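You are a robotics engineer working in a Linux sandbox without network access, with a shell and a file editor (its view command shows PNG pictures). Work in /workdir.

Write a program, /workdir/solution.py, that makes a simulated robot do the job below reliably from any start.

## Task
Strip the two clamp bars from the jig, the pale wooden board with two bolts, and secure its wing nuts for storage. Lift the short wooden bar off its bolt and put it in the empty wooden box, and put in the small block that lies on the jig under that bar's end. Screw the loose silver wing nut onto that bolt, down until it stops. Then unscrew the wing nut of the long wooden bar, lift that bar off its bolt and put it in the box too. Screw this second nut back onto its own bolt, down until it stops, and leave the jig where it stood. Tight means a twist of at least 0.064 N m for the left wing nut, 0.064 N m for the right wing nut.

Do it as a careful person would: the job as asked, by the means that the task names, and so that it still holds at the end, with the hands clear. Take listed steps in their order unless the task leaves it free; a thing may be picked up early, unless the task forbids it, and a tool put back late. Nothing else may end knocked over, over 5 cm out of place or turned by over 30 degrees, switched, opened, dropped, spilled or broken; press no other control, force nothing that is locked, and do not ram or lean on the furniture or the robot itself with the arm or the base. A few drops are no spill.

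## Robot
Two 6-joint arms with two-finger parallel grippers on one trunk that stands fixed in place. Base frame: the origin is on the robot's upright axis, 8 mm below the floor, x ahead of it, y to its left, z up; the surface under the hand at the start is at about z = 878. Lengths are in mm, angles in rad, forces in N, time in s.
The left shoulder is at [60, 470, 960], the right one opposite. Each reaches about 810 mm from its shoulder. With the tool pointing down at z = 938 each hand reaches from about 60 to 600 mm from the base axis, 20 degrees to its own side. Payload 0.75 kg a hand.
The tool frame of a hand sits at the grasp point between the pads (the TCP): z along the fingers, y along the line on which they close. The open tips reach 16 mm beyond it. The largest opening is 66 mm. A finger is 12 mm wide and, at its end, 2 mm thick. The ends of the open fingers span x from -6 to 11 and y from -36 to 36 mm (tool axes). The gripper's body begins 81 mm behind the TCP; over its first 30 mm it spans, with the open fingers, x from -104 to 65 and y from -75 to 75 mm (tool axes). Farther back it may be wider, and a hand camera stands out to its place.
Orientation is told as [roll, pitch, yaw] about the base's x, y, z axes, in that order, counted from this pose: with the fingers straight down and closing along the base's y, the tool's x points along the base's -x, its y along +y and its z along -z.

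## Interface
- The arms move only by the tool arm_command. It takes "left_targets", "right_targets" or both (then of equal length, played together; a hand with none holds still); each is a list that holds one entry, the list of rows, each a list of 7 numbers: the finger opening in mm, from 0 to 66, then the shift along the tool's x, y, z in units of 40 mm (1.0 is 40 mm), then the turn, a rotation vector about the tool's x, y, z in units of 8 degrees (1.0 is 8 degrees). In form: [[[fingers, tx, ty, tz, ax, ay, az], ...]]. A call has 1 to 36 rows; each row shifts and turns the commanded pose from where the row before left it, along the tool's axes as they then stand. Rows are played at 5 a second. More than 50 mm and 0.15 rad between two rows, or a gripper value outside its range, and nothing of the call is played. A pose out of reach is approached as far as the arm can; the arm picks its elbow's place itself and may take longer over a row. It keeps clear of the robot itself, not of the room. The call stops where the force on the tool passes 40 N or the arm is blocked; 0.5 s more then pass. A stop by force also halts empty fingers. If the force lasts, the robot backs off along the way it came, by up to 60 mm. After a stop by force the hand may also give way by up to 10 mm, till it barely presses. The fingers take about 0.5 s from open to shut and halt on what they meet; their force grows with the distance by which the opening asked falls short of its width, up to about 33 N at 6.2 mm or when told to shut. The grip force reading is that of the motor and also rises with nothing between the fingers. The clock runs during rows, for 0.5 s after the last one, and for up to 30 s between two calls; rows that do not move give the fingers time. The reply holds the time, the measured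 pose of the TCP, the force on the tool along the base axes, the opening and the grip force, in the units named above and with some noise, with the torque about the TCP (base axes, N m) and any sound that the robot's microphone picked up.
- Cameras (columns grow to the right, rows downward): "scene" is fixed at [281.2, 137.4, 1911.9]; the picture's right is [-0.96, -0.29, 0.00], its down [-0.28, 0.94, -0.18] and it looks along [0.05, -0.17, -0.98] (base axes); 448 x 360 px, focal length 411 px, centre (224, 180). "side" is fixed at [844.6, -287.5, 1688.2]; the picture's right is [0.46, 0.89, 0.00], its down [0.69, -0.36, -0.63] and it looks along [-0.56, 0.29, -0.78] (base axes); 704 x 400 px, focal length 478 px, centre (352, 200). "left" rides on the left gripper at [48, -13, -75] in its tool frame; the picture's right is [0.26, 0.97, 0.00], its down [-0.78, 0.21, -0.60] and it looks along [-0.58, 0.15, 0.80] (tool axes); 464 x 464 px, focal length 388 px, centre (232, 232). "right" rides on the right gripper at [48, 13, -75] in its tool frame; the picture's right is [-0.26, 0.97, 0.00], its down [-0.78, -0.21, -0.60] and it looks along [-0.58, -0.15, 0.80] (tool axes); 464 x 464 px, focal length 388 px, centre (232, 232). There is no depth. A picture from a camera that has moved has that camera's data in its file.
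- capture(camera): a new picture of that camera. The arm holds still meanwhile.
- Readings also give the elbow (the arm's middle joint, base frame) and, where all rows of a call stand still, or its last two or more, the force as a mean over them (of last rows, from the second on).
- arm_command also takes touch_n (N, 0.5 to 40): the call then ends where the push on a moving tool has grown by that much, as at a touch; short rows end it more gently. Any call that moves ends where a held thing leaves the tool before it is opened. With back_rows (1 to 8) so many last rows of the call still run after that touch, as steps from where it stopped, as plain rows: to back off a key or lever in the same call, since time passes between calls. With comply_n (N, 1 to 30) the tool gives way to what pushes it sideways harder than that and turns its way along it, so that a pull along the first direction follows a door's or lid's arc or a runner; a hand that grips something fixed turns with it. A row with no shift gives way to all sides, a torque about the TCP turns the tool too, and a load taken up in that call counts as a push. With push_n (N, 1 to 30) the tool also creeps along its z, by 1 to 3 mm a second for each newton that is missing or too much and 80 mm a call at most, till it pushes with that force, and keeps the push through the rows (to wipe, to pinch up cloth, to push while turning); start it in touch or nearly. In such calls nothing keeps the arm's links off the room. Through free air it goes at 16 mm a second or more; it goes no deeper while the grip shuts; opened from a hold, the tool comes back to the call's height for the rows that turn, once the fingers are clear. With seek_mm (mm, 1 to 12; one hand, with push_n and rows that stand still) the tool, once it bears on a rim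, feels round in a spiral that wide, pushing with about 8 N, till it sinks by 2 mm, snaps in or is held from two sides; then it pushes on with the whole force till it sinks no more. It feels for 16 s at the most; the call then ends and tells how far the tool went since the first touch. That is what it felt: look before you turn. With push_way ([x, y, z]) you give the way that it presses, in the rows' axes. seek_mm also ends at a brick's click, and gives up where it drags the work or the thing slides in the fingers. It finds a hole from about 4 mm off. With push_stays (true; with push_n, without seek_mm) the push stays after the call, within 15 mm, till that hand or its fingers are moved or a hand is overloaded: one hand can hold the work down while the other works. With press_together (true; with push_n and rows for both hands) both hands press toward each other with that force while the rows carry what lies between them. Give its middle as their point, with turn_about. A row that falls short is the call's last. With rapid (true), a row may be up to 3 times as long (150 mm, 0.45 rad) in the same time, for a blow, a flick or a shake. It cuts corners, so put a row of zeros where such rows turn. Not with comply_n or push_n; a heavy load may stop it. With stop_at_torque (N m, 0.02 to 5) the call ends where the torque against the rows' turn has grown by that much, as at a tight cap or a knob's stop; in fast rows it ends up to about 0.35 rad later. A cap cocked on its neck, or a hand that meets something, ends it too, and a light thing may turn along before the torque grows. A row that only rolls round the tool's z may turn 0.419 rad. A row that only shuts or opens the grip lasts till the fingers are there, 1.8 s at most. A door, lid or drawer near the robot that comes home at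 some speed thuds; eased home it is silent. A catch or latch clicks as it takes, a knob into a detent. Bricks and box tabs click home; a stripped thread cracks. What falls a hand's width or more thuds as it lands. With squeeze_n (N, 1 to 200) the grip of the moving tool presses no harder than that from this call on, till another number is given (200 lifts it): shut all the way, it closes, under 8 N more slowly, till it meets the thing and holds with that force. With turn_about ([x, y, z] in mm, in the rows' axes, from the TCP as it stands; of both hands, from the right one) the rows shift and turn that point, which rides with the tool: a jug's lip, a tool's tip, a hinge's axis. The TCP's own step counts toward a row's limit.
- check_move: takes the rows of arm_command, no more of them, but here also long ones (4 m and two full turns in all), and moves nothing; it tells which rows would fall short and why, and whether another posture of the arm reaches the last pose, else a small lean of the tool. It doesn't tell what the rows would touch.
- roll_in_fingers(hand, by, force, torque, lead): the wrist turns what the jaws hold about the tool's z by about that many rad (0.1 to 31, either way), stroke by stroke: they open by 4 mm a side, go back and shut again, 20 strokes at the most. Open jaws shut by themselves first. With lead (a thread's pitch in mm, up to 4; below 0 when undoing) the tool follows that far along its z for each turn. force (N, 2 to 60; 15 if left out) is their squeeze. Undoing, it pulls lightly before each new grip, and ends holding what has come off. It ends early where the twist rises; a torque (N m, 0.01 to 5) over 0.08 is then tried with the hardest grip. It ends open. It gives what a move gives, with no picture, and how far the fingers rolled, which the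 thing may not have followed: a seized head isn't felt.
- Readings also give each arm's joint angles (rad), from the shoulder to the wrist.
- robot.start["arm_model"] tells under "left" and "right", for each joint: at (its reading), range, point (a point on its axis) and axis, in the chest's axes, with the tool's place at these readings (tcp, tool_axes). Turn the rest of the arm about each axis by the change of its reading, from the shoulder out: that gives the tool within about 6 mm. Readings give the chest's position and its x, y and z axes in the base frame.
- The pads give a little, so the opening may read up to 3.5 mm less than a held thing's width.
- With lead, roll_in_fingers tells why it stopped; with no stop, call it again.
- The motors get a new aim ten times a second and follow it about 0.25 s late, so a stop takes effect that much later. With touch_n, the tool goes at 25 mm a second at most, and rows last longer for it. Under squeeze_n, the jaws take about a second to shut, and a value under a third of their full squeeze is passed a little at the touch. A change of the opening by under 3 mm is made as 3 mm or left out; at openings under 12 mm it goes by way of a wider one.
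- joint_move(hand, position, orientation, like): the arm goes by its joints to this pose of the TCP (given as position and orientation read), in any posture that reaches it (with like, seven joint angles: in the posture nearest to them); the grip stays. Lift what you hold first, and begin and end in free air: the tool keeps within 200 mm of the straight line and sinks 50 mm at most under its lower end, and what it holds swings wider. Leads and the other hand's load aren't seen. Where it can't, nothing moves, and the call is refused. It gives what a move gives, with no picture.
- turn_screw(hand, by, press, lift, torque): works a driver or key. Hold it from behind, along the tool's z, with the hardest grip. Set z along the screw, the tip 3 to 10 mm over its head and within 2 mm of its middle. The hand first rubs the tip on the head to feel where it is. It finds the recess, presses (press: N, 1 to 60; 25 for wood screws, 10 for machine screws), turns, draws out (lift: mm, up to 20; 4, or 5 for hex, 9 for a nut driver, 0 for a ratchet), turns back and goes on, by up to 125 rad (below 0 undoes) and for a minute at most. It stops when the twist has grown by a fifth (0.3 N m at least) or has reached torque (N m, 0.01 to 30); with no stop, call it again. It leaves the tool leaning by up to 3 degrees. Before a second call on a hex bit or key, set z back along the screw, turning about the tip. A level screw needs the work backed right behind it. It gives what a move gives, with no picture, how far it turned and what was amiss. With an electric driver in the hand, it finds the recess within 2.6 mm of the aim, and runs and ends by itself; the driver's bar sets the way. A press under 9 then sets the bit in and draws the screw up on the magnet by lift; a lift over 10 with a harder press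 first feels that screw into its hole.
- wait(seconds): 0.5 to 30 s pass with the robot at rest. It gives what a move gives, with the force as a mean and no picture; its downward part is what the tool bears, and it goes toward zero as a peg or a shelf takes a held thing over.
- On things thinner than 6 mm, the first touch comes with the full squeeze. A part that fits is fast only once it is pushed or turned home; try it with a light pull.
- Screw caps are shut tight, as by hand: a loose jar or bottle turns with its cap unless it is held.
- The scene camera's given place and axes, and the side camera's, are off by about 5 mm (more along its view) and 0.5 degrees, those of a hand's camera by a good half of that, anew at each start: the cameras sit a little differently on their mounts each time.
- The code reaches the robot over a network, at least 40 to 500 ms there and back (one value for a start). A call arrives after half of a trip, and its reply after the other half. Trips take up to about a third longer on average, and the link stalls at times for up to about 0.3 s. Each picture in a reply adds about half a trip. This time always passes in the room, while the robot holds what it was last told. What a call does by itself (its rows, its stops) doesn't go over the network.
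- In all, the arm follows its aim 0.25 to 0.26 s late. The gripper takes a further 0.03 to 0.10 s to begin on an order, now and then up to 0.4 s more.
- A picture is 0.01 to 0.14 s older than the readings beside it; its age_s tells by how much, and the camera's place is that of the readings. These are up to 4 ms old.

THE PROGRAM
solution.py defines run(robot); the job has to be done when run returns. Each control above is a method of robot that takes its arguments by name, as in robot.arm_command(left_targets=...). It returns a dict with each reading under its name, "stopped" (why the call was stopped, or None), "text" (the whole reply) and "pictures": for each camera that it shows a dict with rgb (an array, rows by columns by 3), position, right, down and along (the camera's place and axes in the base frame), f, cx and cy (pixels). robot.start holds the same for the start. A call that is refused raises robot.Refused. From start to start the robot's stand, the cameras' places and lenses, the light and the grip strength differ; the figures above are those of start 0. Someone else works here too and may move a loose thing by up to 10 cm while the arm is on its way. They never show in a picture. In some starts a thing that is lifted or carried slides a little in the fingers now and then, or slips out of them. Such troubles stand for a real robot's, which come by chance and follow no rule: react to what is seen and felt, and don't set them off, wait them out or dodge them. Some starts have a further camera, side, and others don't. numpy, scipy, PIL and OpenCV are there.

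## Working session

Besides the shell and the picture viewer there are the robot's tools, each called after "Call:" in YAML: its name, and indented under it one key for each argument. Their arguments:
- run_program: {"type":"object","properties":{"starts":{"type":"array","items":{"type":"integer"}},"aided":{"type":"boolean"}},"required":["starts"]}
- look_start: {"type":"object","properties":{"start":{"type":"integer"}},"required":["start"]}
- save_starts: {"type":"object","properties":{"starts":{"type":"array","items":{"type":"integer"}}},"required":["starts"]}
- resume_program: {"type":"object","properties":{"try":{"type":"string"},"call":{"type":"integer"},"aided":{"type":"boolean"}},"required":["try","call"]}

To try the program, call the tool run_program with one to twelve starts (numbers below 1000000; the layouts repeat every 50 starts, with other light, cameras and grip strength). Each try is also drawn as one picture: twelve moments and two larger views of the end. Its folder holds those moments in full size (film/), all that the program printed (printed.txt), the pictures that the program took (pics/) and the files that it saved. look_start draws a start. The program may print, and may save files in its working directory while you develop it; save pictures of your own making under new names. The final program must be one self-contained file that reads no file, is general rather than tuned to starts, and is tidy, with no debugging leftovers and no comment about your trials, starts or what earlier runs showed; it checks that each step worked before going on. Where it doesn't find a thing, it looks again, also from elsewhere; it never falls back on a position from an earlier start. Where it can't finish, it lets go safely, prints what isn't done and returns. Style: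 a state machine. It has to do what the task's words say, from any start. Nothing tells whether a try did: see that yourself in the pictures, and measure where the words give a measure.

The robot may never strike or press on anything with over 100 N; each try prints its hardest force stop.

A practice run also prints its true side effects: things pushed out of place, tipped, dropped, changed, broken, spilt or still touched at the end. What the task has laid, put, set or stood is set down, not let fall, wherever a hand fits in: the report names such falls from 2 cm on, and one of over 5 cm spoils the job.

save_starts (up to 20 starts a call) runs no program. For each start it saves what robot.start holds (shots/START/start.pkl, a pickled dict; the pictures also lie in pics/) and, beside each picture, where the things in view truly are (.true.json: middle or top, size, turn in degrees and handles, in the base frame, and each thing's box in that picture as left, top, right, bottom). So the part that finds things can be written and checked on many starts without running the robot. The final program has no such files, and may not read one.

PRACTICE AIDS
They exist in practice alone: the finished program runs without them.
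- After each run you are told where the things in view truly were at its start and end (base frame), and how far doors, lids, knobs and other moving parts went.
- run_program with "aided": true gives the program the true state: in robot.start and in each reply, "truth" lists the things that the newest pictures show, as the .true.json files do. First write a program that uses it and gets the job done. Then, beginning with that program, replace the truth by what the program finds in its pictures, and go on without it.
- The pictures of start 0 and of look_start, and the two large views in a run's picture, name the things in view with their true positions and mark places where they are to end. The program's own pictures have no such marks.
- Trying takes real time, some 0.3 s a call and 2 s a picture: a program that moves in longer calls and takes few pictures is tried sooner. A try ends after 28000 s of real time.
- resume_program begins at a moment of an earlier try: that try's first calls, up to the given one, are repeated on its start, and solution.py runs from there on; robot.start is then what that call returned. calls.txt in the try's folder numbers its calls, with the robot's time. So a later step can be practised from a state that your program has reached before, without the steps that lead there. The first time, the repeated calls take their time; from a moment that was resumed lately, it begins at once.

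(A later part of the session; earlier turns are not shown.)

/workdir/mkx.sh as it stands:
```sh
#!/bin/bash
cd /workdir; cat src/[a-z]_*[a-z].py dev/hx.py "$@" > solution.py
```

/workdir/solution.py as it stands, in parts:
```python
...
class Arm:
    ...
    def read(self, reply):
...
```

```bash
cd /workdir && cat src/g_nuts.py src/h_job.py; cat dev/dbg.py; cat dev/hx.py; cat o.sh o2.sh
```

```text
# ---------------------------------------------------------------- turning the nuts

SPIN = 2.75                 # how far the tool is turned each way at the most
WOUND = ROLL_LIMIT - np.pi / 2      # the spin near which a stroke begins
CLEAR_OF_WINGS = 50.0       # the opening for turning back
HOLDS_TIPS = 22.0           # the least opening with both wing tips between the fingers
DEEP, SHALLOW = 15.0, 24.0  # how far beyond the TCP a nut's underside should lie; deeper in, the fingers are hollow
PRESS, HARD_PRESS = 4.0, 7.0    # how far the aim is put below a gripped nut, to keep the jig from turning
TIGHT, TWIST_NOISE = 0.064, 0.04    # N m


def bolt_stretch(arm, jig, side):
    """How far an arm must stretch to turn a nut at the top of a bolt."""
    return arm.stretch(arm.upright(apply(jig, BOLTS[side] + UP * (THREAD_TOP + 20)), axis=jig[:3, 2]))


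def work_place(bench, arms, side):
    """The arm that works a bolt, and where the jig must stand for it: at home, unless that is out of reach."""
    plans = [(np.hypot(x, y) + 15 * bool(x or y) + 4 * max(bolt_stretch(arm, jig, side) - EASY_REACH - 3, 0), arm, jig)
             for x in np.arange(0, -50, -7.0) for y in np.arange(-20, 91, 10.0) for arm in arms
             for jig in [pose(bench.table[:3, :2] @ (x, y)) @ bench.home]]
    return min(plans, key=lambda plan: plan[0] + bolt_stretch(plan[1], plan[2], side) / 100)[1:]


class Turner:
    """Works one nut along one bolt, holding it by the tips of its wings."""

    def __init__(self, porter, side):
        self.porter, self.bench, self.side = porter, porter.bench, side
        self.nut = self.bench.nuts[side]
        self.arm, self.jig_place = work_place(self.bench, porter.arms, side)
        self.sink = 1.5         # how far below its aim the hand tends to come to rest

    @property
    def height(self):
        return self.bench.height(self.nut)

    def station(self, height, spin, offset=np.zeros(3)):
        """The tool's pose along the bolt, with the point at this offset from the TCP at a height on its axis."""
        seat = self.bench.bolt(self.side, height)
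        tool = self.arm.upright(seat[:3, 3], spin, seat[:3, 2]) @ pose(-offset)
        return self.arm.leaned(tool, apply(tool, UP * 12), FULL_REACH)

    def look(self, doubt=1.0):
        for _ in range(2):
            if self.bench.see_nut_on_bolt(self.arm.look(), self.nut, doubt):
                return
            doubt = max(doubt, 3.0)
        raise Missing(self.nut, f"the {self.nut.name} is not where it should be on its bolt")

    def approach(self):
        """Brings the open fingers down round the bolt, to just above the nut."""
        self.porter.use(self.arm)
        if np.linalg.norm(self.arm.tool[:3, 3] - self.nut.middle) > 25:
            self.porter.travel(self.station(BOLT_HEIGHT + 35, 0.0))
            self.arm.grip(CLEAR_OF_WINGS)
            self.porter.go(self.station(self.height + 42, 0.0), pace=15.0)
        self.look(2.0)

    @property
    def base(self):
        """Where the nut's underside lies in the tool's frame."""
        return apply(inverse(self.arm.tool), self.nut.pose[:3, 3])

    def centre(self, depth, least=DEEP, most=SHALLOW):
        """Brings the tool's axis onto the nut's, and the nut to a depth in the hand unless it is within limits."""
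        arm, base = self.arm, self.base
        slant = np.linalg.norm((arm.tool - self.station(self.height + base[2], arm.spin))[:3, 2])
        if not least < base[2] < most or np.hypot(*base[:2]) > 6 or slant > 0.03:
            above = self.station(self.height + depth + self.sink + 9, arm.spin)
            arm.move(above, CLEAR_OF_WINGS, pace=15.0)
            arm.settle(above, 2.5, 5.0, 2)
            arm.lower(self.station(self.height + depth + self.sink, arm.spin))
            self.sink = np.clip(self.sink + (depth - self.base[2]) / 2, -2.0, 8.0)
        elif np.hypot(*apply(inverse(arm.tool), self.nut.middle)[:2]) > 2.0:
            arm.trim(self.nut.middle, base[2] - 8)

    def grasp(self, way):
        """Turns the open fingers back to the wings' tips, and shuts them. Tells whether they hold the tips."""
        arm = self.arm
        tips = arm.spin + heading(inverse(arm.tool) @ self.nut.pose) + np.pi / 2
        angle = wrap(tips + way * WOUND, np.pi) - way * WOUND - arm.spin
        if abs(angle) > 0.08:
            arm.send(arm.roll_rows(angle, CLEAR_OF_WINGS))
        if not DEEP - 2.5 < self.base[2] < SHALLOW + 1 or np.hypot(*self.base[:2]) > 5:
            return False
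        arm.grip(0)
        if arm.opening < HOLDS_TIPS:
            arm.grip(CLEAR_OF_WINGS)
            return False
        return True

    def let_go(self, way, start, press):
        """Opens after a turn that began at this spin, and winds back for the next."""
        arm, angle = self.arm, self.arm.spin - start
        self.nut.pose = self.nut.pose @ flat_pose(0, 0, -angle * PITCH / (2 * np.pi), -angle)
        arm.send([arm.dip_row(0 if arm.reply["stopped"] else -press, CLEAR_OF_WINGS)]
                 + (arm.roll_rows(-way * np.pi, CLEAR_OF_WINGS) if way * arm.spin > np.pi - ROLL_LIMIT else []))

    def stroke(self, way, press=PRESS, rate=0.41, most=np.pi):
        """Turns the nut by up to half a turn: down for way 1, up for way -1. Tells whether that went smoothly."""
        arm = self.arm
        if not self.grasp(way):
            return False
        start = arm.spin
        angle = way * min(most, np.pi if way * start < SPIN - np.pi else np.pi / 2 - way * start)
        stopped = (arm.send([arm.dip_row(press, 0)])
                   or arm.send(arm.roll_rows(angle, 0, angle * PITCH / (2 * np.pi), rate)))
        smooth = not stopped and arm.opening > HOLDS_TIPS
        self.let_go(way, start, press)
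        return smooth

    def run_to(self, goal, way):
        """Spins the nut along the free part of the thread, until it has passed a height."""
        heights = [self.height]
        while way * (self.height - goal) > 0:
            self.centre(20 - way)
            if self.stroke(way) and way * (self.height - goal) > PITCH / 2:
                self.stroke(way)
            self.look()
            heights.append(self.height)
            if abs(wrap(heading(self.bench.jig) - heading(self.jig_place))) > 0.35:
                raise Setback("the jig has turned with the nut")
            if len(heights) > 8 and way * (heights[-9] - self.height) < 2 * PITCH:
                raise Setback(f"the {self.nut.name} does not follow the thread")

    def feel(self, opening):
        """Turns the hand a short step clockwise, and tells the twist against it."""
        self.arm.send(self.arm.roll_rows(0.25, opening))
        return -self.arm.twist

    def tighten(self):
        """Turns the nut on in short steps, until the twist that it takes shows that it is tight."""
        arm, twists, tight = self.arm, [], False
        idle = np.mean([self.feel(CLEAR_OF_WINGS) for _ in range(10)])
        for _ in range(12):
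            self.centre(19, DEEP, 22)
            if self.grasp(1):
                start = arm.spin
                arm.send([arm.dip_row(PRESS, 0)])
                while not tight and arm.opening > HOLDS_TIPS and arm.spin < min(start + 2.9, SPIN - 0.2):
                    twists.append(self.feel(0) - idle)
                    tight = any(np.mean(twists[-count:]) > TIGHT + TWIST_NOISE / np.sqrt(count)
                                for count in range(5, len(twists) + 1))
                arm.grip(CLEAR_OF_WINGS)
                self.let_go(1, start, PRESS)
            self.look()
            if tight:
                return
        raise Setback(f"the {self.nut.name} does not come to a stop")

    def loosen(self):
        """Breaks the nut free, slowly and while pressing the jig down."""
        for _ in range(2):
            self.centre(19, DEEP, 22)
            self.stroke(-1, HARD_PRESS, 0.1, 0.7)
            self.look()

    def take_off(self):
        """Turns the nut out of the last of the thread, and lifts it away."""
        arm, bench, nut = self.arm, self.bench, self.nut
        for _ in range(8):
            self.centre(20, 17, 23)
            if self.grasp(-1):
                held = inverse(arm.tool) @ nut.pose
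                arm.send(arm.roll_rows(-SPIN - arm.spin, 0))
                down = arm.tool
                arm.move(arm.leaned(pose(bench.jig[:3, 2] * 14) @ down, reach=FULL_REACH), pace=5.0)
                nut.pose, nut.held = arm.tool @ held, held
                if bench.jig_stays(arm.look(), self.side):
                    self.porter.load, nut.bolt = nut, None
                    self.porter.check_load()
                    return
                arm.lower(down, 2.0)
                nut.pose, nut.held = arm.tool @ held, None
                arm.send([[CLEAR_OF_WINGS] + [0] * 6] + arm.roll_rows(np.pi, CLEAR_OF_WINGS))
            self.look()
        raise Setback(f"the {nut.name} does not come off")

    def put_on(self):
        """Fetches the loose nut, sets it on the bolt and starts it on the thread."""
        arm, bench, nut, porter = self.arm, self.bench, self.nut, self.porter
        porter.take(nut, lambda hand, grip: 0.0 if hand is arm and grip.lean == 0 else NEVER)
        porter.travel(self.station(THREAD_TOP + 20, -SPIN, nut.held[:3, 3]))
        above = self.station(THREAD_TOP + 15, -SPIN, nut.held[:3, 3])
        arm.move(above, pace=10.0)
        arm.settle(above, 2.0, 4.0, 3)
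        porter.check_load()
        picture = arm.look()
        if not bench.see_held(picture, nut, arm.tool) or np.hypot(*nut.held[:2, 2]) > 0.1 or abs(nut.held[0, 3]) > 3:
            raise Setback(f"the {nut.name} sits askew in the hand")
        if not bench.see_jig(picture, self.side, 9.0):
            raise Setback(f"the {self.side} bolt is not where it should be")
        arm.lower(self.station(THREAD_TOP + 5, -SPIN, nut.held[:3, 3]), 0.5)
        porter.check_load()
        arm.lower(self.station(THREAD_TOP - 1, -SPIN, nut.held[:3, 3]), 5.0)
        arm.send([arm.dip_row(2, 0)] + arm.roll_rows(SPIN - arm.spin, 0, 1.2, 0.3))
        nut.bolt, nut.pose = self.side, bench.bolt(self.side, THREAD_TOP - 1)
        porter.load = nut.held = None
        arm.send([arm.dip_row(-2, CLEAR_OF_WINGS)] + arm.roll_rows(-np.pi, CLEAR_OF_WINGS))
        self.look()

# ---------------------------------------------------------------- the job

TABLE_HEIGHT = 872.0        # roughly; the pictures tell it better
TRIES = 8


class State(Enum):
    SURVEY = "find the jig, the bars and the box"
    STOW_SHORT_BAR = "put the short bar in the box"
    STOW_BLOCK = "put the block in the box"
    SCREW_RIGHT_NUT = "screw the loose nut down"
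    FREE_LEFT_NUT = "unscrew the long bar's nut"
    STOW_LONG_BAR = "put the long bar in the box"
    SCREW_LEFT_NUT = "screw the second nut back down"
    RESTORE_JIG = "leave the jig where it stood"
    DONE = "done"

    @property
    def following(self):
        return list(State)[list(State).index(self) + 1]


class Job:
    """The state machine. A state's action returns once its step is seen to have worked, or raises a Setback."""

    def __init__(self, robot):
        self.robot = robot
        self.bench = bench = Bench()
        self.porter = Porter(robot, bench)
        self.cameras = cycle(name for name in ("scene", "side", "left") if name in robot.start["pictures"])
        self.actions = {
            State.SURVEY: self.survey,
            State.STOW_SHORT_BAR: lambda: self.stow(bench.short_bar),
            State.STOW_BLOCK: lambda: self.stow(bench.block),
            State.SCREW_RIGHT_NUT: lambda: self.screw_down("right"),
            State.FREE_LEFT_NUT: lambda: self.unscrew("left"),
            State.STOW_LONG_BAR: lambda: self.stow(bench.long_bar),
            State.SCREW_LEFT_NUT: lambda: self.screw_down("left"),
            State.RESTORE_JIG: self.restore_jig,
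        }

    def run(self):
        state, setbacks = State.SURVEY, Counter()
        while state is not State.DONE and setbacks[state] < TRIES:
            if self.attempt(self.actions[state], state.value):
                state = state.following
            else:
                setbacks[state] += 1
        self.attempt(lambda: self.porter.use(None), "clear the hands")
        while state is not State.DONE:
            print("not done:", state.value)
            state = state.following

    def attempt(self, action, purpose):
        """Sets down whatever a hand still holds, and then acts. Tells whether that worked."""
        try:
            if self.porter.load:
                self.porter.set_aside()
            action()
        except (Setback, self.robot.Refused) as trouble:
            print(f"setback while trying to {purpose}: {trouble}")
            if isinstance(trouble, Missing):
                trouble.thing.missing = True
            return False
        return True

    def survey(self):
        bench, porter = self.bench, self.porter
        for arm in porter.arms:
            arm.move(arm.parked)
        picture = porter.overview(next(self.cameras))
        jig = bench.find_board(picture, TABLE_HEIGHT)
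        if jig is None:
            raise Setback("the jig is not to be seen")
        bench.table = flat_pose(*jig[:2, 3], jig[2, 3] - BOARD_ON_TABLE[2, 3], heading(jig))
        bench.home = bench.jig = jig = bench.on_table(jig)
        boxes = bench.find_box(picture)
        for arm in porter.arms[::-1]:
            porter.use(arm)
            for point, distance, slant in ((0, 0, 0), 420, 0.0), ((-10, -80, 0), 270, 0.3):
                picture = porter.view(apply(jig, point), distance, heading(jig) - arm.mirror * slant)
                if not (arm.calibrate_mount(picture) and arm.calibrate_joints(picture, JIG_SHAPE, jig)):
                    raise Setback(f"the {arm.side} hand does not see the jig")
            if arm.side == "right" and not any(self.see_box(box) for box in boxes):
                raise Setback("the box is not to be seen")
        if not all(bench.see_on_bolt(picture, bar) for bar in (bench.long_bar, bench.short_bar)):
            raise Setback("the bars are not to be seen on their bolts")
        bench.box_from_above = bench.box
        for fit in bench.box_near(porter.overview(), bench.box, 20)[:1]:
            bench.box_from_above = fit.pose
        ends = apply(bench.short_bar.pose, [(-30, 0, 0), (30, 0, 0)])
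        bench.block.pose = bench.resting(ends[[np.argmax(ends[:, 2] - bench.ground(ends))]], 0.0)[0]
        bench.nuts["left"].bolt, bench.nuts["left"].pose = "left", bench.bolt("left", THREAD_END)
        bench.block.missing = bench.nuts["right"].missing = True

    def see_box(self, guess):
        self.porter.use(self.porter.arms[1])
        picture = self.porter.view(apply(guess, (0, -40, 60)), 340, heading(self.bench.table) + np.pi / 2)
        return self.bench.see_box(picture, guess, 25) or self.bench.see_box(picture, guess, 110)

    def check_jig(self, side):
        bench, porter = self.bench, self.porter
        point = bench.bolt(side)[:3, 3]
        porter.use(porter.nearest_arm(point))
        for distance, reach in (270, 24), (400, 60), (430, 111):
            if bench.see_jig(porter.view(point, distance, heading(bench.jig) - porter.arm.mirror * 0.3), side, reach):
                return
        raise Setback("the jig is not where it was")

    def locate(self, thing):
        """Looks for a thing that is missing, first on its bolt."""
        bench, porter = self.bench, self.porter
        if thing.missing and thing.home_bolt and thing.pose is not None:
            point = bench.bolt(thing.home_bolt, THREAD_END)[:3, 3]
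            picture = porter.view(point, NEAR_VIEW + thing.size[0] / 2)
            thing.missing = not (bench.see_jig(picture, thing.home_bolt, 9.0) and bench.see_on_bolt(picture, thing))
        if thing.missing:
            thing.bolt = None
            porter.find(thing, bench.bolt("right")[:3, 3] if thing.pose is None else thing.middle)
            thing.missing = False

    def bring_jig(self, goal, side, shift, angle):
        """Sees to it that a bolt stands where it does with the jig at a pose, and that the jig is turned so."""
        bench = self.bench
        for attempt in range(7):
            self.check_jig(side)
            miss = step_between(bench.bolt(side), goal @ pose(BOLTS[side]))
            leeway = 1.0 if attempt < 4 else 2.0
            if abs(miss[5]) > angle * leeway and abs(miss[5]) * 250 > np.hypot(*miss[:2]):
                self.porter.swing_jig(np.clip(miss[5], -0.25, 0.25))
            elif np.hypot(*miss[:2]) > shift * leeway:
                self.porter.drag_jig(side, miss[:3])
            else:
                return
        raise Setback("the jig does not stay where it is slid")

    def set_up(self, side):
        """Has the jig stand where a hand can work this bolt."""
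        self.bench.box_moved(self.porter.overview())
        turner = Turner(self.porter, side)
        far = bolt_stretch(turner.arm, self.bench.jig, side) > EASY_REACH + 10
        self.bring_jig(turner.jig_place, side, 6.0 if far else 20.0, 0.25)
        return turner

    def stow(self, thing):
        self.set_up(thing.home_bolt or "right")
        self.locate(thing)
        if not self.bench.in_box(thing):
            self.porter.stow(thing)

    def screw_down(self, side):
        turner, nut = self.set_up(side), self.bench.nuts[side]
        self.locate(nut)
        if nut.face:
            self.porter.stand_up(nut)
        if nut.bolt:
            turner.approach()
        else:
            turner.put_on()
        turner.run_to(THREAD_END + 2, 1)
        turner.tighten()

    def unscrew(self, side):
        turner, nut = self.set_up(side), self.bench.nuts[side]
        self.locate(nut)
        if nut.bolt:
            turner.approach()
            turner.loosen()
            turner.run_to(THREAD_TOP - 1, -1)
            turner.take_off()
            self.porter.set_aside()

    def restore_jig(self):
        self.bring_jig(self.bench.home, "left", 7.0, 0.05)


def run(robot):
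    Job(robot).run()
# ---- debug wrappers round the real job
TN={'short bar':'short hold-down bar','long bar':'long hold-down bar','block':'heel block','right wing nut':'right wing nut','left wing nut':'left wing nut'}
KIND={'short bar':'short','long bar':'long','block':'block'}
def hook(cls,name,after=None,before=None):
    f=getattr(cls,name)
    def g(*a,**k):
        if before: before(*a,**k)
        r=f(*a,**k)
        if after: after(r,*a,**k)
        return r
    setattr(cls,name,g)
T0=time.time()
def T(): return f'{SPY.n}/{SPY.t:.0f}'
def jigT():
    Q=TRUTH['small parts jig']; y=np.radians(Q['yaw']+90); y=wrap(y,np.pi); R=turn(UP*y)@BOARD_ON_TABLE[:3,:3]; return pose(np.array(Q['centre'])-R@[0,0,18.],R)
def err(b,th):
    if not TRUTH or TN[th.name] not in TRUTH or th.pose is None: return ''
    t=TRUTH[TN[th.name]]; d=apply(WORLD[0],th.middle)-t['centre']; return f"e{d[0]:.0f},{d[1]:.0f},{d[2]:.0f} t{t['tilt']}"
WORLD=[np.eye(4)]
def kp(P,tag,b,*ths): return keep(P,tag,(b.jig,'jig'),*[(t.pose,KIND.get(t.name,'nut')+'1'*t.face) for t in ths])
def a_cal(r,arm,P,so,J):
    if TRUTH: WORLD[0]=jigT()@inverse(J)
    print('cal',keep(P,'cal',(J,'jig')),arm.side,r,np.degrees(arm.errors[:6]),arm.errors[6:])
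hook(Arm,'calibrate_joints',a_cal)
for _n in('see_on_bolt','see_again','see_lying'):
    hook(Bench,_n,lambda r,b,P,th,*a,_n=_n:print(' ',kp(P,_n,b,th),_n[4:],th.name,'' if r else 'NO',sw(),err(b,th)))
FITS=[None]
hook(Fit,'polish',lambda r,*a,**k:FITS.__setitem__(0,r))
hook(Bench,'see_held',lambda r,b,P,th,tool:print(' ',kp(P,'held',b,th),'held','' if r else 'NO',fs(FITS[0]),th.held[:3,3],f'{np.degrees(th.held[0,2]):.0f}',err(b,th)))
hook(Bench,'see_box',lambda r,b,P,g,reach:print(' ',keep(P,'box',(b.box if r else g,'box')),'box','' if r else 'NO',sw(),apply(WORLD[0]@b.box,(0,0,30))-TRUTH['kit box']['centre'] if r and TRUTH else ''))
def a_jig(r,b,P,side,reach=0.,through=None):
    if through is None: print(' ',kp(P,'jig',b),'jig','' if r else 'NO',sw(),drift(b),jigd())
hook(Bench,'see_jig',a_jig)
def drift(b): d=step_between(b.home,b.jig); return f'({d[0]:.0f},{d[1]:.0f},{d[2]:.1f} y{np.degrees(d[5]):.0f})'
hook(Bench,'jig_stays',lambda r,b,P,side:print(' ',keep(P,'stays',(FITS[0].pose@pose(-BOLTS[side]-UP*BOLT_HEIGHT),'jig')),'stays',r,fs(FITS[0]),f'{(FITS[0].pose-FITS[0].guess)[2,3]+4:.1f} nut {b.height(b.nuts[side]):.1f}',jigd()))
def nutT(n):
    if not TRUTH: return ''
    N,Q=TRUTH[n.name],TRUTH['small parts jig']; return f"T{apply(inverse(jigT()),N['centre'])[2]-8:.0f} r{int(N['yaw']-Q['yaw'])%360} t{N['tilt']}"
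NL=dict(k=0,ev='',all=False,h=0)
hook(Arm,'lower',before=lambda *a,**k:NL.update(ev=NL['ev']+'L')); hook(Arm,'trim',before=lambda *a,**k:NL.update(ev=NL['ev']+'t'))
def a_nut(r,b,P,n,doubt=1.):
    NL['k']+=1; s=sw(); h=b.height(n); a=JOB.porter.arm
    if not r or NL['k']%16==0 or h>52.5 or h<28.3 or NL['all'] or abs(h-NL['h'])>2.5 or abs(heading(b.jig)-NL['y'])>.05:
        print(' ',kp(P,'nut',b,n),T(),'' if r else 'NO '+s,f"h{NL['h']:.1f}>{h:.1f}",nutT(n),apply(inverse(a.tool),n.pose[:3,3]),NL['ev'][-8:],jigd() or drift(b)); NL['ev']=''
hook(Bench,'see_nut_on_bolt',a_nut,lambda b,P,n,d=1.:NL.update(h=b.height(n),y=heading(b.jig)))
hook(Porter,'pick',lambda r,p,arm,g:print(T(),'picked',g.thing.name,arm.side[0],g.lean,arm.opening,g.thing.held[:3,3],jigd()))
def b_rel(p,play):
    th=p.load; t=TRUTH.get(TN[th.name],{}); NL['z']=t.get('centre',[0,0,0])[2]; NL['th']=th
def a_rel(r,p,play):
    th=NL['th']; t=TRUTH.get(TN[th.name],{}); print(T(),'released; fell',NL['z']-t.get('centre',[0,0,0])[2],f'believed {p.bench.headroom(apply(th.pose,th.underside)):.1f}',err(p.bench,th),jigd())
hook(Porter,'release',a_rel,b_rel)
for _n in('stow','screw_down','unscrew','restore_jig'):
    hook(Job,_n,before=lambda j,x=None,_n=_n:print('==',T(),f'real {time.time()-T0:.0f} cpu {time.process_time():.0f}',_n,getattr(x,'name',x)))
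hook(Porter,'drag_jig',lambda r,p,s,d:print(T(),'dragged',p.arm.side,s,d,NL.pop('trail')),lambda *a:NL.update(trail=[]))
hook(Porter,'swing_jig',lambda r,p,a:print(T(),'swung',f'{np.degrees(a):.0f}',NL.pop('trail')),lambda *a:NL.update(trail=[]))
hook(Porter,'stand_up',before=lambda p,n:print(T(),'stand up'))
def a_send(r,a,rows,**k):
    if 'trail' in NL: NL['trail'].append(f'{a.opening:.0f}:{jigd()[4:]}' if jigd()!=NL.get('jd') else '.'); NL['jd']=jigd()
hook(Arm,'send',a_send)
TRACE=[]
import sys
def a_trace(r,a,rows,**k):
    f=sys._getframe(2); st=[]
    while f: st.append(f.f_code.co_name); f=f.f_back
    b=JOB.bench; TRACE.append(dict(n=SPY.n,t=SPY.t,st=[x for x in st[::-1] if x not in('g','<lambda>')][-6:],side=a.side,rows=np.array(rows),q=a.joints,tool=a.tool,slack=a.slack.copy(),f=a.force,tw=a.twist,o=a.opening,jig=b.jig,things={t.name:t.pose for t in b.things},truth={k:TRUTH.get(k) for k in list(TN.values())+['small parts jig','kit box']},stretch=a.stretch(a.tool)))
hook(Arm,'send',a_trace)
_dump=dump
def dump(): _dump(); pickle.dump(TRACE,open('trace.pkl','wb'))
hook(Turner,'stroke',lambda r,t,*a:r or print('   rough stroke',T(),f'{t.height:.1f}'))
TW=[]
hook(Turner,'feel',lambda r,t,o:TW.append(f'{100*r:.0f}'))
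hook(Turner,'tighten',lambda r,t:print('   TIGHT',T(),nutT(t.nut),f'h{t.height:.1f}',' '.join(TW[:10]),'|',len(TW)-10,' '.join(TW[-12:])),lambda t:TW.clear())
def a_bm(r,b,P):
    s=sw(); e=apply(WORLD[0]@b.box,(0,0,30))-TRUTH['kit box']['centre'] if TRUTH else np.zeros(3)
    if r or np.linalg.norm(e)>16: print(' ',keep(P,'moved',(b.box_from_above,'box')),'BOX MOVED',r,s,e)
hook(Bench,'box_moved',a_bm,lambda *a:SW.clear())
def main(robot):
    global JOB
    JOB=Job(robot); JOB.run(); print('END',T(),jigd())

# ---- dev helpers
import pickle, time, traceback, builtins
np.set_printoptions(suppress=True,linewidth=200,precision=1)
LOG=[]
TRUTH={}
_out=open('out.txt','w')
def print(*a): builtins.print(*a,file=_out,flush=True)
class Spy:
    def __init__(s,r): s.r=r; s.start=r.start; s.Refused=r.Refused; s.n=0; s.t=0; s.note(r.start); s.first=dict(TRUTH); globals()['SPY']=s
    def note(s,rep):
        s.t=rep.get('t',s.t)
        for t in rep.get('truth',[]):
            if 'centre' in t and (t['name']!='heel block' or 'heel block' not in TRUTH and t['size'][0]==36 or 'heel block' in TRUTH and np.linalg.norm(np.subtract(t['centre'],TRUTH['heel block']['centre']))<280): TRUTH[t['name']]=t
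    def __getattr__(s,k):
        def f(**kw):
            rep=getattr(s.r,k)(**kw); s.n+=1; s.note(rep)
            ex=[l for l in rep['text'].split('\n') if not l.startswith(('left_','right_','chest','t:','left joints','right joints','stops so far'))] if k!='capture' else []
            if ex and 'torque grew' not in ex[0]: print('  !',s.n,s.t,ex)
            return rep
        return f
def tr(*names): return ' | '.join(f"{n[:7]} {TRUTH[n]['centre']} y{TRUTH[n]['yaw']:.0f} t{TRUTH[n]['tilt']}" for n in names if n in TRUTH)
def jigd():
    if not TRUTH: return ''
    Q,Q0=TRUTH['small parts jig'],SPY.first['small parts jig']; d=np.subtract(Q['centre'],Q0['centre']); return f"jig {d[0]:.0f},{d[1]:.0f},{d[2]:.0f} y{Q['yaw']-Q0['yaw']:.0f} t{Q['tilt']}"
def keep(P,tag,*items):
    LOG.append(dict(tag=f'{tag} c{SPY.n}',png=cv2.imencode('.jpg',P.rgb.astype(np.uint8),[cv2.IMWRITE_JPEG_QUALITY,95])[1],f=P.focus,camera=P.camera,cov=cv2.imencode('.png',P.covered)[1],items=[i for i in items if i[0] is not None],truth=dict(TRUTH))); return len(LOG)-1
def dump(): pickle.dump(LOG,open('log.pkl','wb'))
def fs(F): return f'm{F.merit:.2f} s{F.support:.2f} v{F.seen:.2f}'
IDS={(427, 135): 0, (412, 243): 1, (431, 151): 2, (339, 175): 3, (402, 142): 4, (404, 145): 5, (402, 138): 6, (462, 198): 7, (423, 152): 8, (423, 157): 9, (445, 187): 10, (378, 121): 11, (390, 153): 12, (388, 162): 13, (458, 142): 14, (549, 72): 15, (408, 75): 16, (388, 231): 17, (383, 88): 18, (391, 120): 19, (511, 206): 20, (380, 175): 21, (394, 172): 22, (508, 95): 23, (426, 149): 24, (376, 122): 25, (413, 98): 26, (363, 135): 27, (428, 218): 28, (389, 149): 29, (388, 236): 30, (382, 197): 31, (393, 133): 32, (397, 159): 33, (384, 176): 34, (491, 80): 35, (441, 151): 36, (382, 126): 37, (399, 91): 38, (369, 126): 39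, (416, 184): 40, (387, 146): 41, (393, 211): 42, (385, 185): 43, (414, 138): 44, (395, 138): 45, (388, 232): 46, (379, 180): 47, (392, 112): 48, (407, 120): 49}
def layout(): 
    c=SPY.first['small parts jig']['centre']; return IDS[min(IDS,key=lambda k:abs(k[0]-c[0])+abs(k[1]-c[1]))]
SW=[]
_sweep=sweep
def sweep(*a,**k):
    r=_sweep(*a,**k); SW.append(fs(r[0]) if r else '-'); return r
def sw():
    r=' ; '.join(SW); SW.clear(); return r
def run(robot):
    try: main(Spy(robot))
    except Exception: print(traceback.format_exc()[-700:])
    dump()
#!/bin/bash
# o.sh run start from to
grep -v '^cal' /workdir/runs/$1_start$2/out.txt | sed "s/\.0,/,/g; s/\.0\]/]/g; s/; the commanded pose is now the measured one//; s/ (left hand)//; s/ (right hand)//; s/the held thing left the tool/LEFT/; s/  */ /g" | sed -n "${3:-1},${4:-40}p" | cut -c1-${5:-170}
#!/bin/bash
# o2.sh run start pattern lines width : log from the first line that matches
/workdir/o.sh $1 $2 1 2000 ${5:-150} | sed -n "/$3/,\$p" | head -${4:-30}
```

```bash
cd /workdir && ./mkx.sh dev/dbg.py && python -c "import ast;ast.parse(open('solution.py').read())"
```

```text
(no output)
```

Call:
run_program:
  starts: [0,7,15,23,35,2,20,30]
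  aided: true

```text
start 0: the program ran to its end; ended at 2032 s after 1313 calls; force stops 0; side effects: none; picture: runs/028_start0/film.png
truly, at the start (base frame, mm): short hold-down bar middle [405.0, 2.0, 912.0], turned -34.0 degrees; kit box top [435.0, -195.0, 883.0], turned -93.0 degrees; heel block middle [418.0, -24.0, 901.0], turned -62.0 degrees; small parts jig middle [427.0, 135.0, 912.0], turned -93.0 degrees; long hold-down bar middle [418.0, 104.0, 900.0], turned -39.0 degrees; right wing nut middle [310.0, -90.0, 886.0], turned -93.0 degrees; left wing nut middle [420.0, 101.0, 928.0], turned -93.0 degrees; kit box middle [435.0, -195.0, 908.0], turned -93.0 degrees; pine offcut middle [574.0, -270.0, 888.0], turned -128.0 degrees; pine offcut middle [580.0, -317.0, 885.0], turned -11.0 degrees
truly, at the end (base frame, mm): short hold-down bar middle [443.0, -251.0, 889.0], turned 71.0 degrees; kit box top [434.0, -207.0, 883.0], turned -93.0 degrees; heel block middle [404.0, -134.0, 890.0], turned 177.0 degrees; small parts jig middle [419.0, 137.0, 912.0], turned -91.0 degrees; long hold-down bar middle [426.0, -181.0, 889.0], turned 64.0 degrees; kit box middle [434.0, -207.0, 908.0], turned -93.0 degrees; left wing nut middle [413.0, 102.0, 929.0], turned -118.0 degrees; pine offcut middle [569.0, -362.0, 885.0], turned -136.0 degrees; pine offcut middle [580.0, -317.0, 885.0], turned -11.0 degrees; pine offcut middle [574.0, -270.0, 888.0], turned -128.0 degrees; sanding block middle [570.0, -542.0, 893.0], turned -85.0 degrees; right wing nut middle [398.0, 4.0, 927.0], turned -85.0 degrees
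truly, parts that move: mitre gauge head turns from 0 (shut) to 60 (open) degrees: -0 at the start, -0 to -0 on the way, -0 at the end

start 7: the program ran to its end; ended at 448 s after 275 calls; force stops 0; side effects: wing nut tipped; picture: runs/028_start7/film.png
truly, at the start (base frame, mm): short hold-down bar middle [439.0, 65.0, 900.0], turned -34.0 degrees; kit box top [468.0, -133.0, 870.0], turned -93.0 degrees; heel block middle [452.0, 39.0, 889.0], turned -63.0 degrees; small parts jig middle [462.0, 198.0, 900.0], turned -93.0 degrees; long hold-down bar middle [453.0, 166.0, 887.0], turned -39.0 degrees; left wing nut middle [454.0, 164.0, 916.0], turned -93.0 degrees; right wing nut middle [343.0, -26.0, 874.0], turned -93.0 degrees; kit box middle [468.0, -133.0, 895.0], turned -93.0 degrees; pine offcut middle [609.0, -210.0, 873.0], turned -128.0 degrees; pine offcut middle [608.0, -254.0, 878.0], turned -102.0 degrees
truly, at the end (base frame, mm): short hold-down bar middle [476.0, -173.0, 877.0], turned -107.0 degrees; kit box top [468.0, -133.0, 870.0], turned -93.0 degrees; heel block middle [501.0, -89.0, 878.0], turned -92.0 degrees; small parts jig middle [463.0, 199.0, 900.0], turned -92.0 degrees; long hold-down bar middle [454.0, 168.0, 887.0], turned -38.0 degrees; left wing nut middle [456.0, 165.0, 916.0], turned -92.0 degrees; kit box middle [468.0, -133.0, 895.0], turned -93.0 degrees; pine offcut middle [605.0, -296.0, 880.0], turned 134.0 degrees; sanding block middle [601.0, -480.0, 880.0], turned -85.0 degrees; pine offcut middle [608.0, -254.0, 878.0], turned -102.0 degrees; pine offcut middle [609.0, -210.0, 873.0], turned -128.0 degrees

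start 15: the program ran to its end; ended at 2321 s after 1538 calls; force stops 0; side effects: jig was pushed out of place; hold down was dragged, not carried; picture: runs/028_start15/film.png
truly, at the start (base frame, mm): short hold-down bar middle [532.0, -61.0, 910.0], turned -32.0 degrees; kit box top [570.0, -258.0, 880.0], turned -90.0 degrees; heel block middle [546.0, -87.0, 899.0], turned -60.0 degrees; small parts jig middle [549.0, 72.0, 910.0], turned -90.0 degrees; long hold-down bar middle [541.0, 40.0, 897.0], turned -37.0 degrees; right wing nut middle [440.0, -157.0, 884.0], turned -90.0 degrees; left wing nut middle [543.0, 38.0, 926.0], turned -90.0 degrees; kit box middle [570.0, -258.0, 905.0], turned -90.0 degrees
truly, at the end (base frame, mm): short hold-down bar middle [578.0, -286.0, 887.0], turned 75.0 degrees; kit box top [567.0, -262.0, 880.0], turned -90.0 degrees; heel block middle [532.0, -192.0, 888.0], turned 179.0 degrees; small parts jig middle [559.0, 151.0, 910.0], turned -85.0 degrees; long hold-down bar middle [555.0, 118.0, 897.0], turned -30.0 degrees; kit box middle [567.0, -262.0, 905.0], turned -90.0 degrees; left wing nut middle [555.0, 115.0, 949.0], turned -15.0 degrees
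truly, parts that move: mitre gauge head turns from 0 (shut) to 60 (open) degrees: -0 at the start, -0 to -0 on the way, -0 at the end; mitre lock knob turns from 0 (shut) to 120 (open) degrees: -0 at the start, -0 to -0 on the way, -0 at the end

start 23: the program ran to its end; ended at 1707 s after 1127 calls; force stops 3, the hardest at 40 N; side effects: jig was pushed out of place; jig is still touched; jig was dropped, not set down; picture: runs/028_start23/film.png
truly, at the start (base frame, mm): short hold-down bar middle [479.0, -36.0, 913.0], turned -37.0 degrees; kit box top [498.0, -235.0, 884.0], turned -96.0 degrees; heel block middle [491.0, -63.0, 903.0], turned -65.0 degrees; small parts jig middle [508.0, 95.0, 914.0], turned -96.0 degrees; long hold-down bar middle [497.0, 64.0, 901.0], turned -42.0 degrees; right wing nut middle [379.0, -123.0, 887.0], turned -96.0 degrees; left wing nut middle [499.0, 61.0, 930.0], turned -96.0 degrees; kit box middle [498.0, -235.0, 909.0], turned -96.0 degrees
truly, at the end (base frame, mm): short hold-down bar middle [504.0, -276.0, 890.0], turned 69.0 degrees; kit box top [498.0, -235.0, 884.0], turned -96.0 degrees; heel block middle [475.0, -162.0, 891.0], turned 175.0 degrees; small parts jig middle [297.0, 373.0, 896.0], turned -140.0 degrees; long hold-down bar middle [270.0, 359.0, 878.0], turned -95.0 degrees; left wing nut middle [261.0, 351.0, 932.0], turned -89.0 degrees; right wing nut middle [183.0, 302.0, 887.0], turned -133.0 degrees; kit box middle [498.0, -235.0, 909.0], turned -96.0 degrees; pine offcut middle [623.0, -409.0, 886.0], turned -139.0 degrees; pine offcut middle [637.0, -365.0, 886.0], turned -15.0 degrees; pine offcut middle [632.0, -317.0, 889.0], turned -131.0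 degrees
truly, parts that move: mitre gauge head turns from 0 (shut) to 60 (open) degrees: -0 at the start, -0 to -0 on the way, -0 at the end

start 35: the program ran to its end; ended at 1339 s after 874 calls; force stops 7, the hardest at 41 N; side effects: jig was pushed out of place; picture: runs/028_start35/film.png
truly, at the start (base frame, mm): short hold-down bar middle [460.0, -51.0, 907.0], turned -38.0 degrees; kit box top [476.0, -250.0, 878.0], turned -97.0 degrees; heel block middle [471.0, -78.0, 896.0], turned -66.0 degrees; small parts jig middle [491.0, 80.0, 907.0], turned -97.0 degrees; long hold-down bar middle [480.0, 49.0, 895.0], turned -43.0 degrees; right wing nut middle [358.0, -136.0, 881.0], turned -97.0 degrees; left wing nut middle [481.0, 47.0, 923.0], turned -97.0 degrees; kit box middle [476.0, -250.0, 903.0], turned -97.0 degrees
truly, at the end (base frame, mm): short hold-down bar middle [483.0, -293.0, 884.0], turned 69.0 degrees; kit box top [476.0, -250.0, 878.0], turned -97.0 degrees; heel block middle [451.0, -176.0, 885.0], turned 174.0 degrees; small parts jig middle [525.0, 195.0, 907.0], turned -116.0 degrees; long hold-down bar middle [505.0, 169.0, 895.0], turned -63.0 degrees; kit box middle [476.0, -250.0, 903.0], turned -97.0 degrees; left wing nut middle [502.0, 167.0, 950.0], turned -140.0 degrees; right wing nut middle [449.0, 84.0, 922.0], turned -111.0 degrees; pine offcut middle [598.0, -425.0, 880.0], turned -140.0 degrees; pine offcut middle [612.0, -382.0, 880.0], turned -15.0 degrees; pine offcut middle [611.0, -336.0, 880.0], turned -132.0 degrees

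start 2: the program ran to its end; ended at 2075 s after 1565 calls; force stops 0; side effects: jig was pushed out of place; picture: runs/028_start2/film.png
truly, at the start (base frame, mm): short hold-down bar middle [428.0, 16.0, 897.0], turned -26.0 degrees; kit box top [486.0, -176.0, 868.0], turned -85.0 degrees; heel block middle [445.0, -8.0, 887.0], turned -54.0 degrees; small parts jig middle [431.0, 151.0, 898.0], turned -85.0 degrees; long hold-down bar middle [427.0, 118.0, 885.0], turned -31.0 degrees; left wing nut middle [429.0, 116.0, 914.0], turned -85.0 degrees; right wing nut middle [347.0, -89.0, 871.0], turned -85.0 degrees; kit box middle [486.0, -176.0, 893.0], turned -85.0 degrees; pine offcut middle [636.0, -232.0, 871.0], turned -120.0 degrees
truly, at the end (base frame, mm): short hold-down bar middle [499.0, -217.0, 874.0], turned -99.0 degrees; kit box top [486.0, -176.0, 868.0], turned -85.0 degrees; heel block middle [449.0, -123.0, 879.0], turned -92.0 degrees; small parts jig middle [294.0, 144.0, 897.0], turned -102.0 degrees; long hold-down bar middle [467.0, -161.0, 874.0], turned -99.0 degrees; left wing nut middle [279.0, 112.0, 935.0], turned -135.0 degrees; kit box middle [486.0, -176.0, 893.0], turned -85.0 degrees; right wing nut middle [248.0, 18.0, 912.0], turned 170.0 degrees; pine offcut middle [642.0, -321.0, 871.0], turned -128.0 degrees; pine offcut middle [646.0, -276.0, 871.0], turned -3.0 degrees
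truly, parts that move: mitre gauge head turns from 0 (shut) to 60 (open) degrees: -0 at the start, -0 to -0 on the way, -0 at the end; mitre lock knob turns from 0 (shut) to 120 (open) degrees: -0 at the start, -0 to -0 on the way, -0 at the end

start 20: the program ran to its end; ended at 1636 s after 1136 calls; force stops 0; side effects: none; picture: runs/028_start20/film.png
truly, at the start (base frame, mm): short hold-down bar middle [486.0, 73.0, 908.0], turned -35.0 degrees; kit box top [511.0, -125.0, 879.0], turned -94.0 degrees; heel block middle [498.0, 47.0, 897.0], turned -64.0 degrees; small parts jig middle [511.0, 206.0, 908.0], turned -94.0 degrees; long hold-down bar middle [501.0, 174.0, 895.0], turned -40.0 degrees; right wing nut middle [388.0, -17.0, 882.0], turned -94.0 degrees; left wing nut middle [502.0, 172.0, 924.0], turned -94.0 degrees; kit box middle [511.0, -125.0, 904.0], turned -94.0 degrees
truly, at the end (base frame, mm): short hold-down bar middle [520.0, -171.0, 885.0], turned -108.0 degrees; kit box top [511.0, -125.0, 879.0], turned -94.0 degrees; heel block middle [548.0, -82.0, 886.0], turned 41.0 degrees; small parts jig middle [508.0, 204.0, 908.0], turned -93.0 degrees; long hold-down bar middle [496.0, -103.0, 885.0], turned 75.0 degrees; left wing nut middle [500.0, 170.0, 924.0], turned 66.0 degrees; kit box middle [511.0, -125.0, 904.0], turned -94.0 degrees; right wing nut middle [481.0, 73.0, 923.0], turned -178.0 degrees; pine offcut middle [642.0, -294.0, 881.0], turned -137.0 degrees; sanding block middle [638.0, -474.0, 889.0], turned -86.0 degrees; pine offcut middle [654.0, -250.0, 881.0], turned -13.0 degrees
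truly, parts that move: top table drawer slides from 0 (shut) to 380 (open) mm: 33.6 at the start, 33.6 to 33.6 on the way, 33.6 at the end; mitre gauge head turns from 0 (shut) to 60 (open) degrees: -0 at the start, -0 to -0 on the way, -0 at the end; mitre lock knob turns from 0 (shut) to 120 (open) degrees: -0 at the start, -0 to -0 on the way, -0 at the end

start 30: the program ran to its end; ended at 1712 s after 1128 calls; force stops 0; side effects: none; picture: runs/028_start30/film.png
truly, at the start (base frame, mm): short hold-down bar middle [387.0, 101.0, 904.0], turned -25.0 degrees; kit box top [448.0, -90.0, 875.0], turned -84.0 degrees; heel block middle [404.0, 77.0, 894.0], turned -53.0 degrees; small parts jig middle [388.0, 236.0, 905.0], turned -84.0 degrees; long hold-down bar middle [384.0, 203.0, 892.0], turned -30.0 degrees; left wing nut middle [386.0, 201.0, 921.0], turned -84.0 degrees; right wing nut middle [307.0, -5.0, 878.0], turned -84.0 degrees; kit box middle [448.0, -90.0, 900.0], turned -84.0 degrees; pine offcut middle [599.0, -143.0, 878.0], turned -119.0 degrees; pine offcut middle [610.0, -187.0, 878.0], turned -2.0 degrees; pine offcut middle [606.0, -233.0, 878.0], turned -127.0 degrees
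truly, at the end (base frame, mm): short hold-down bar middle [466.0, -129.0, 881.0], turned -100.0 degrees; kit box top [445.0, -90.0, 875.0], turned -83.0 degrees; heel block middle [409.0, -37.0, 883.0], turned -84.0 degrees; small parts jig middle [390.0, 238.0, 905.0], turned -84.0 degrees; long hold-down bar middle [437.0, -70.0, 881.0], turned -106.0 degrees; left wing nut middle [388.0, 203.0, 921.0], turned 51.0 degrees; right wing nut middle [384.0, 104.0, 920.0], turned 166.0 degrees; kit box middle [445.0, -90.0, 900.0], turned -83.0 degrees; pine offcut middle [606.0, -233.0, 878.0], turned -127.0 degrees; sanding block middle [635.0, -411.0, 885.0], turned -76.0 degrees; pine offcut middle [610.0, -187.0, 878.0], turned -2.0 degrees
```

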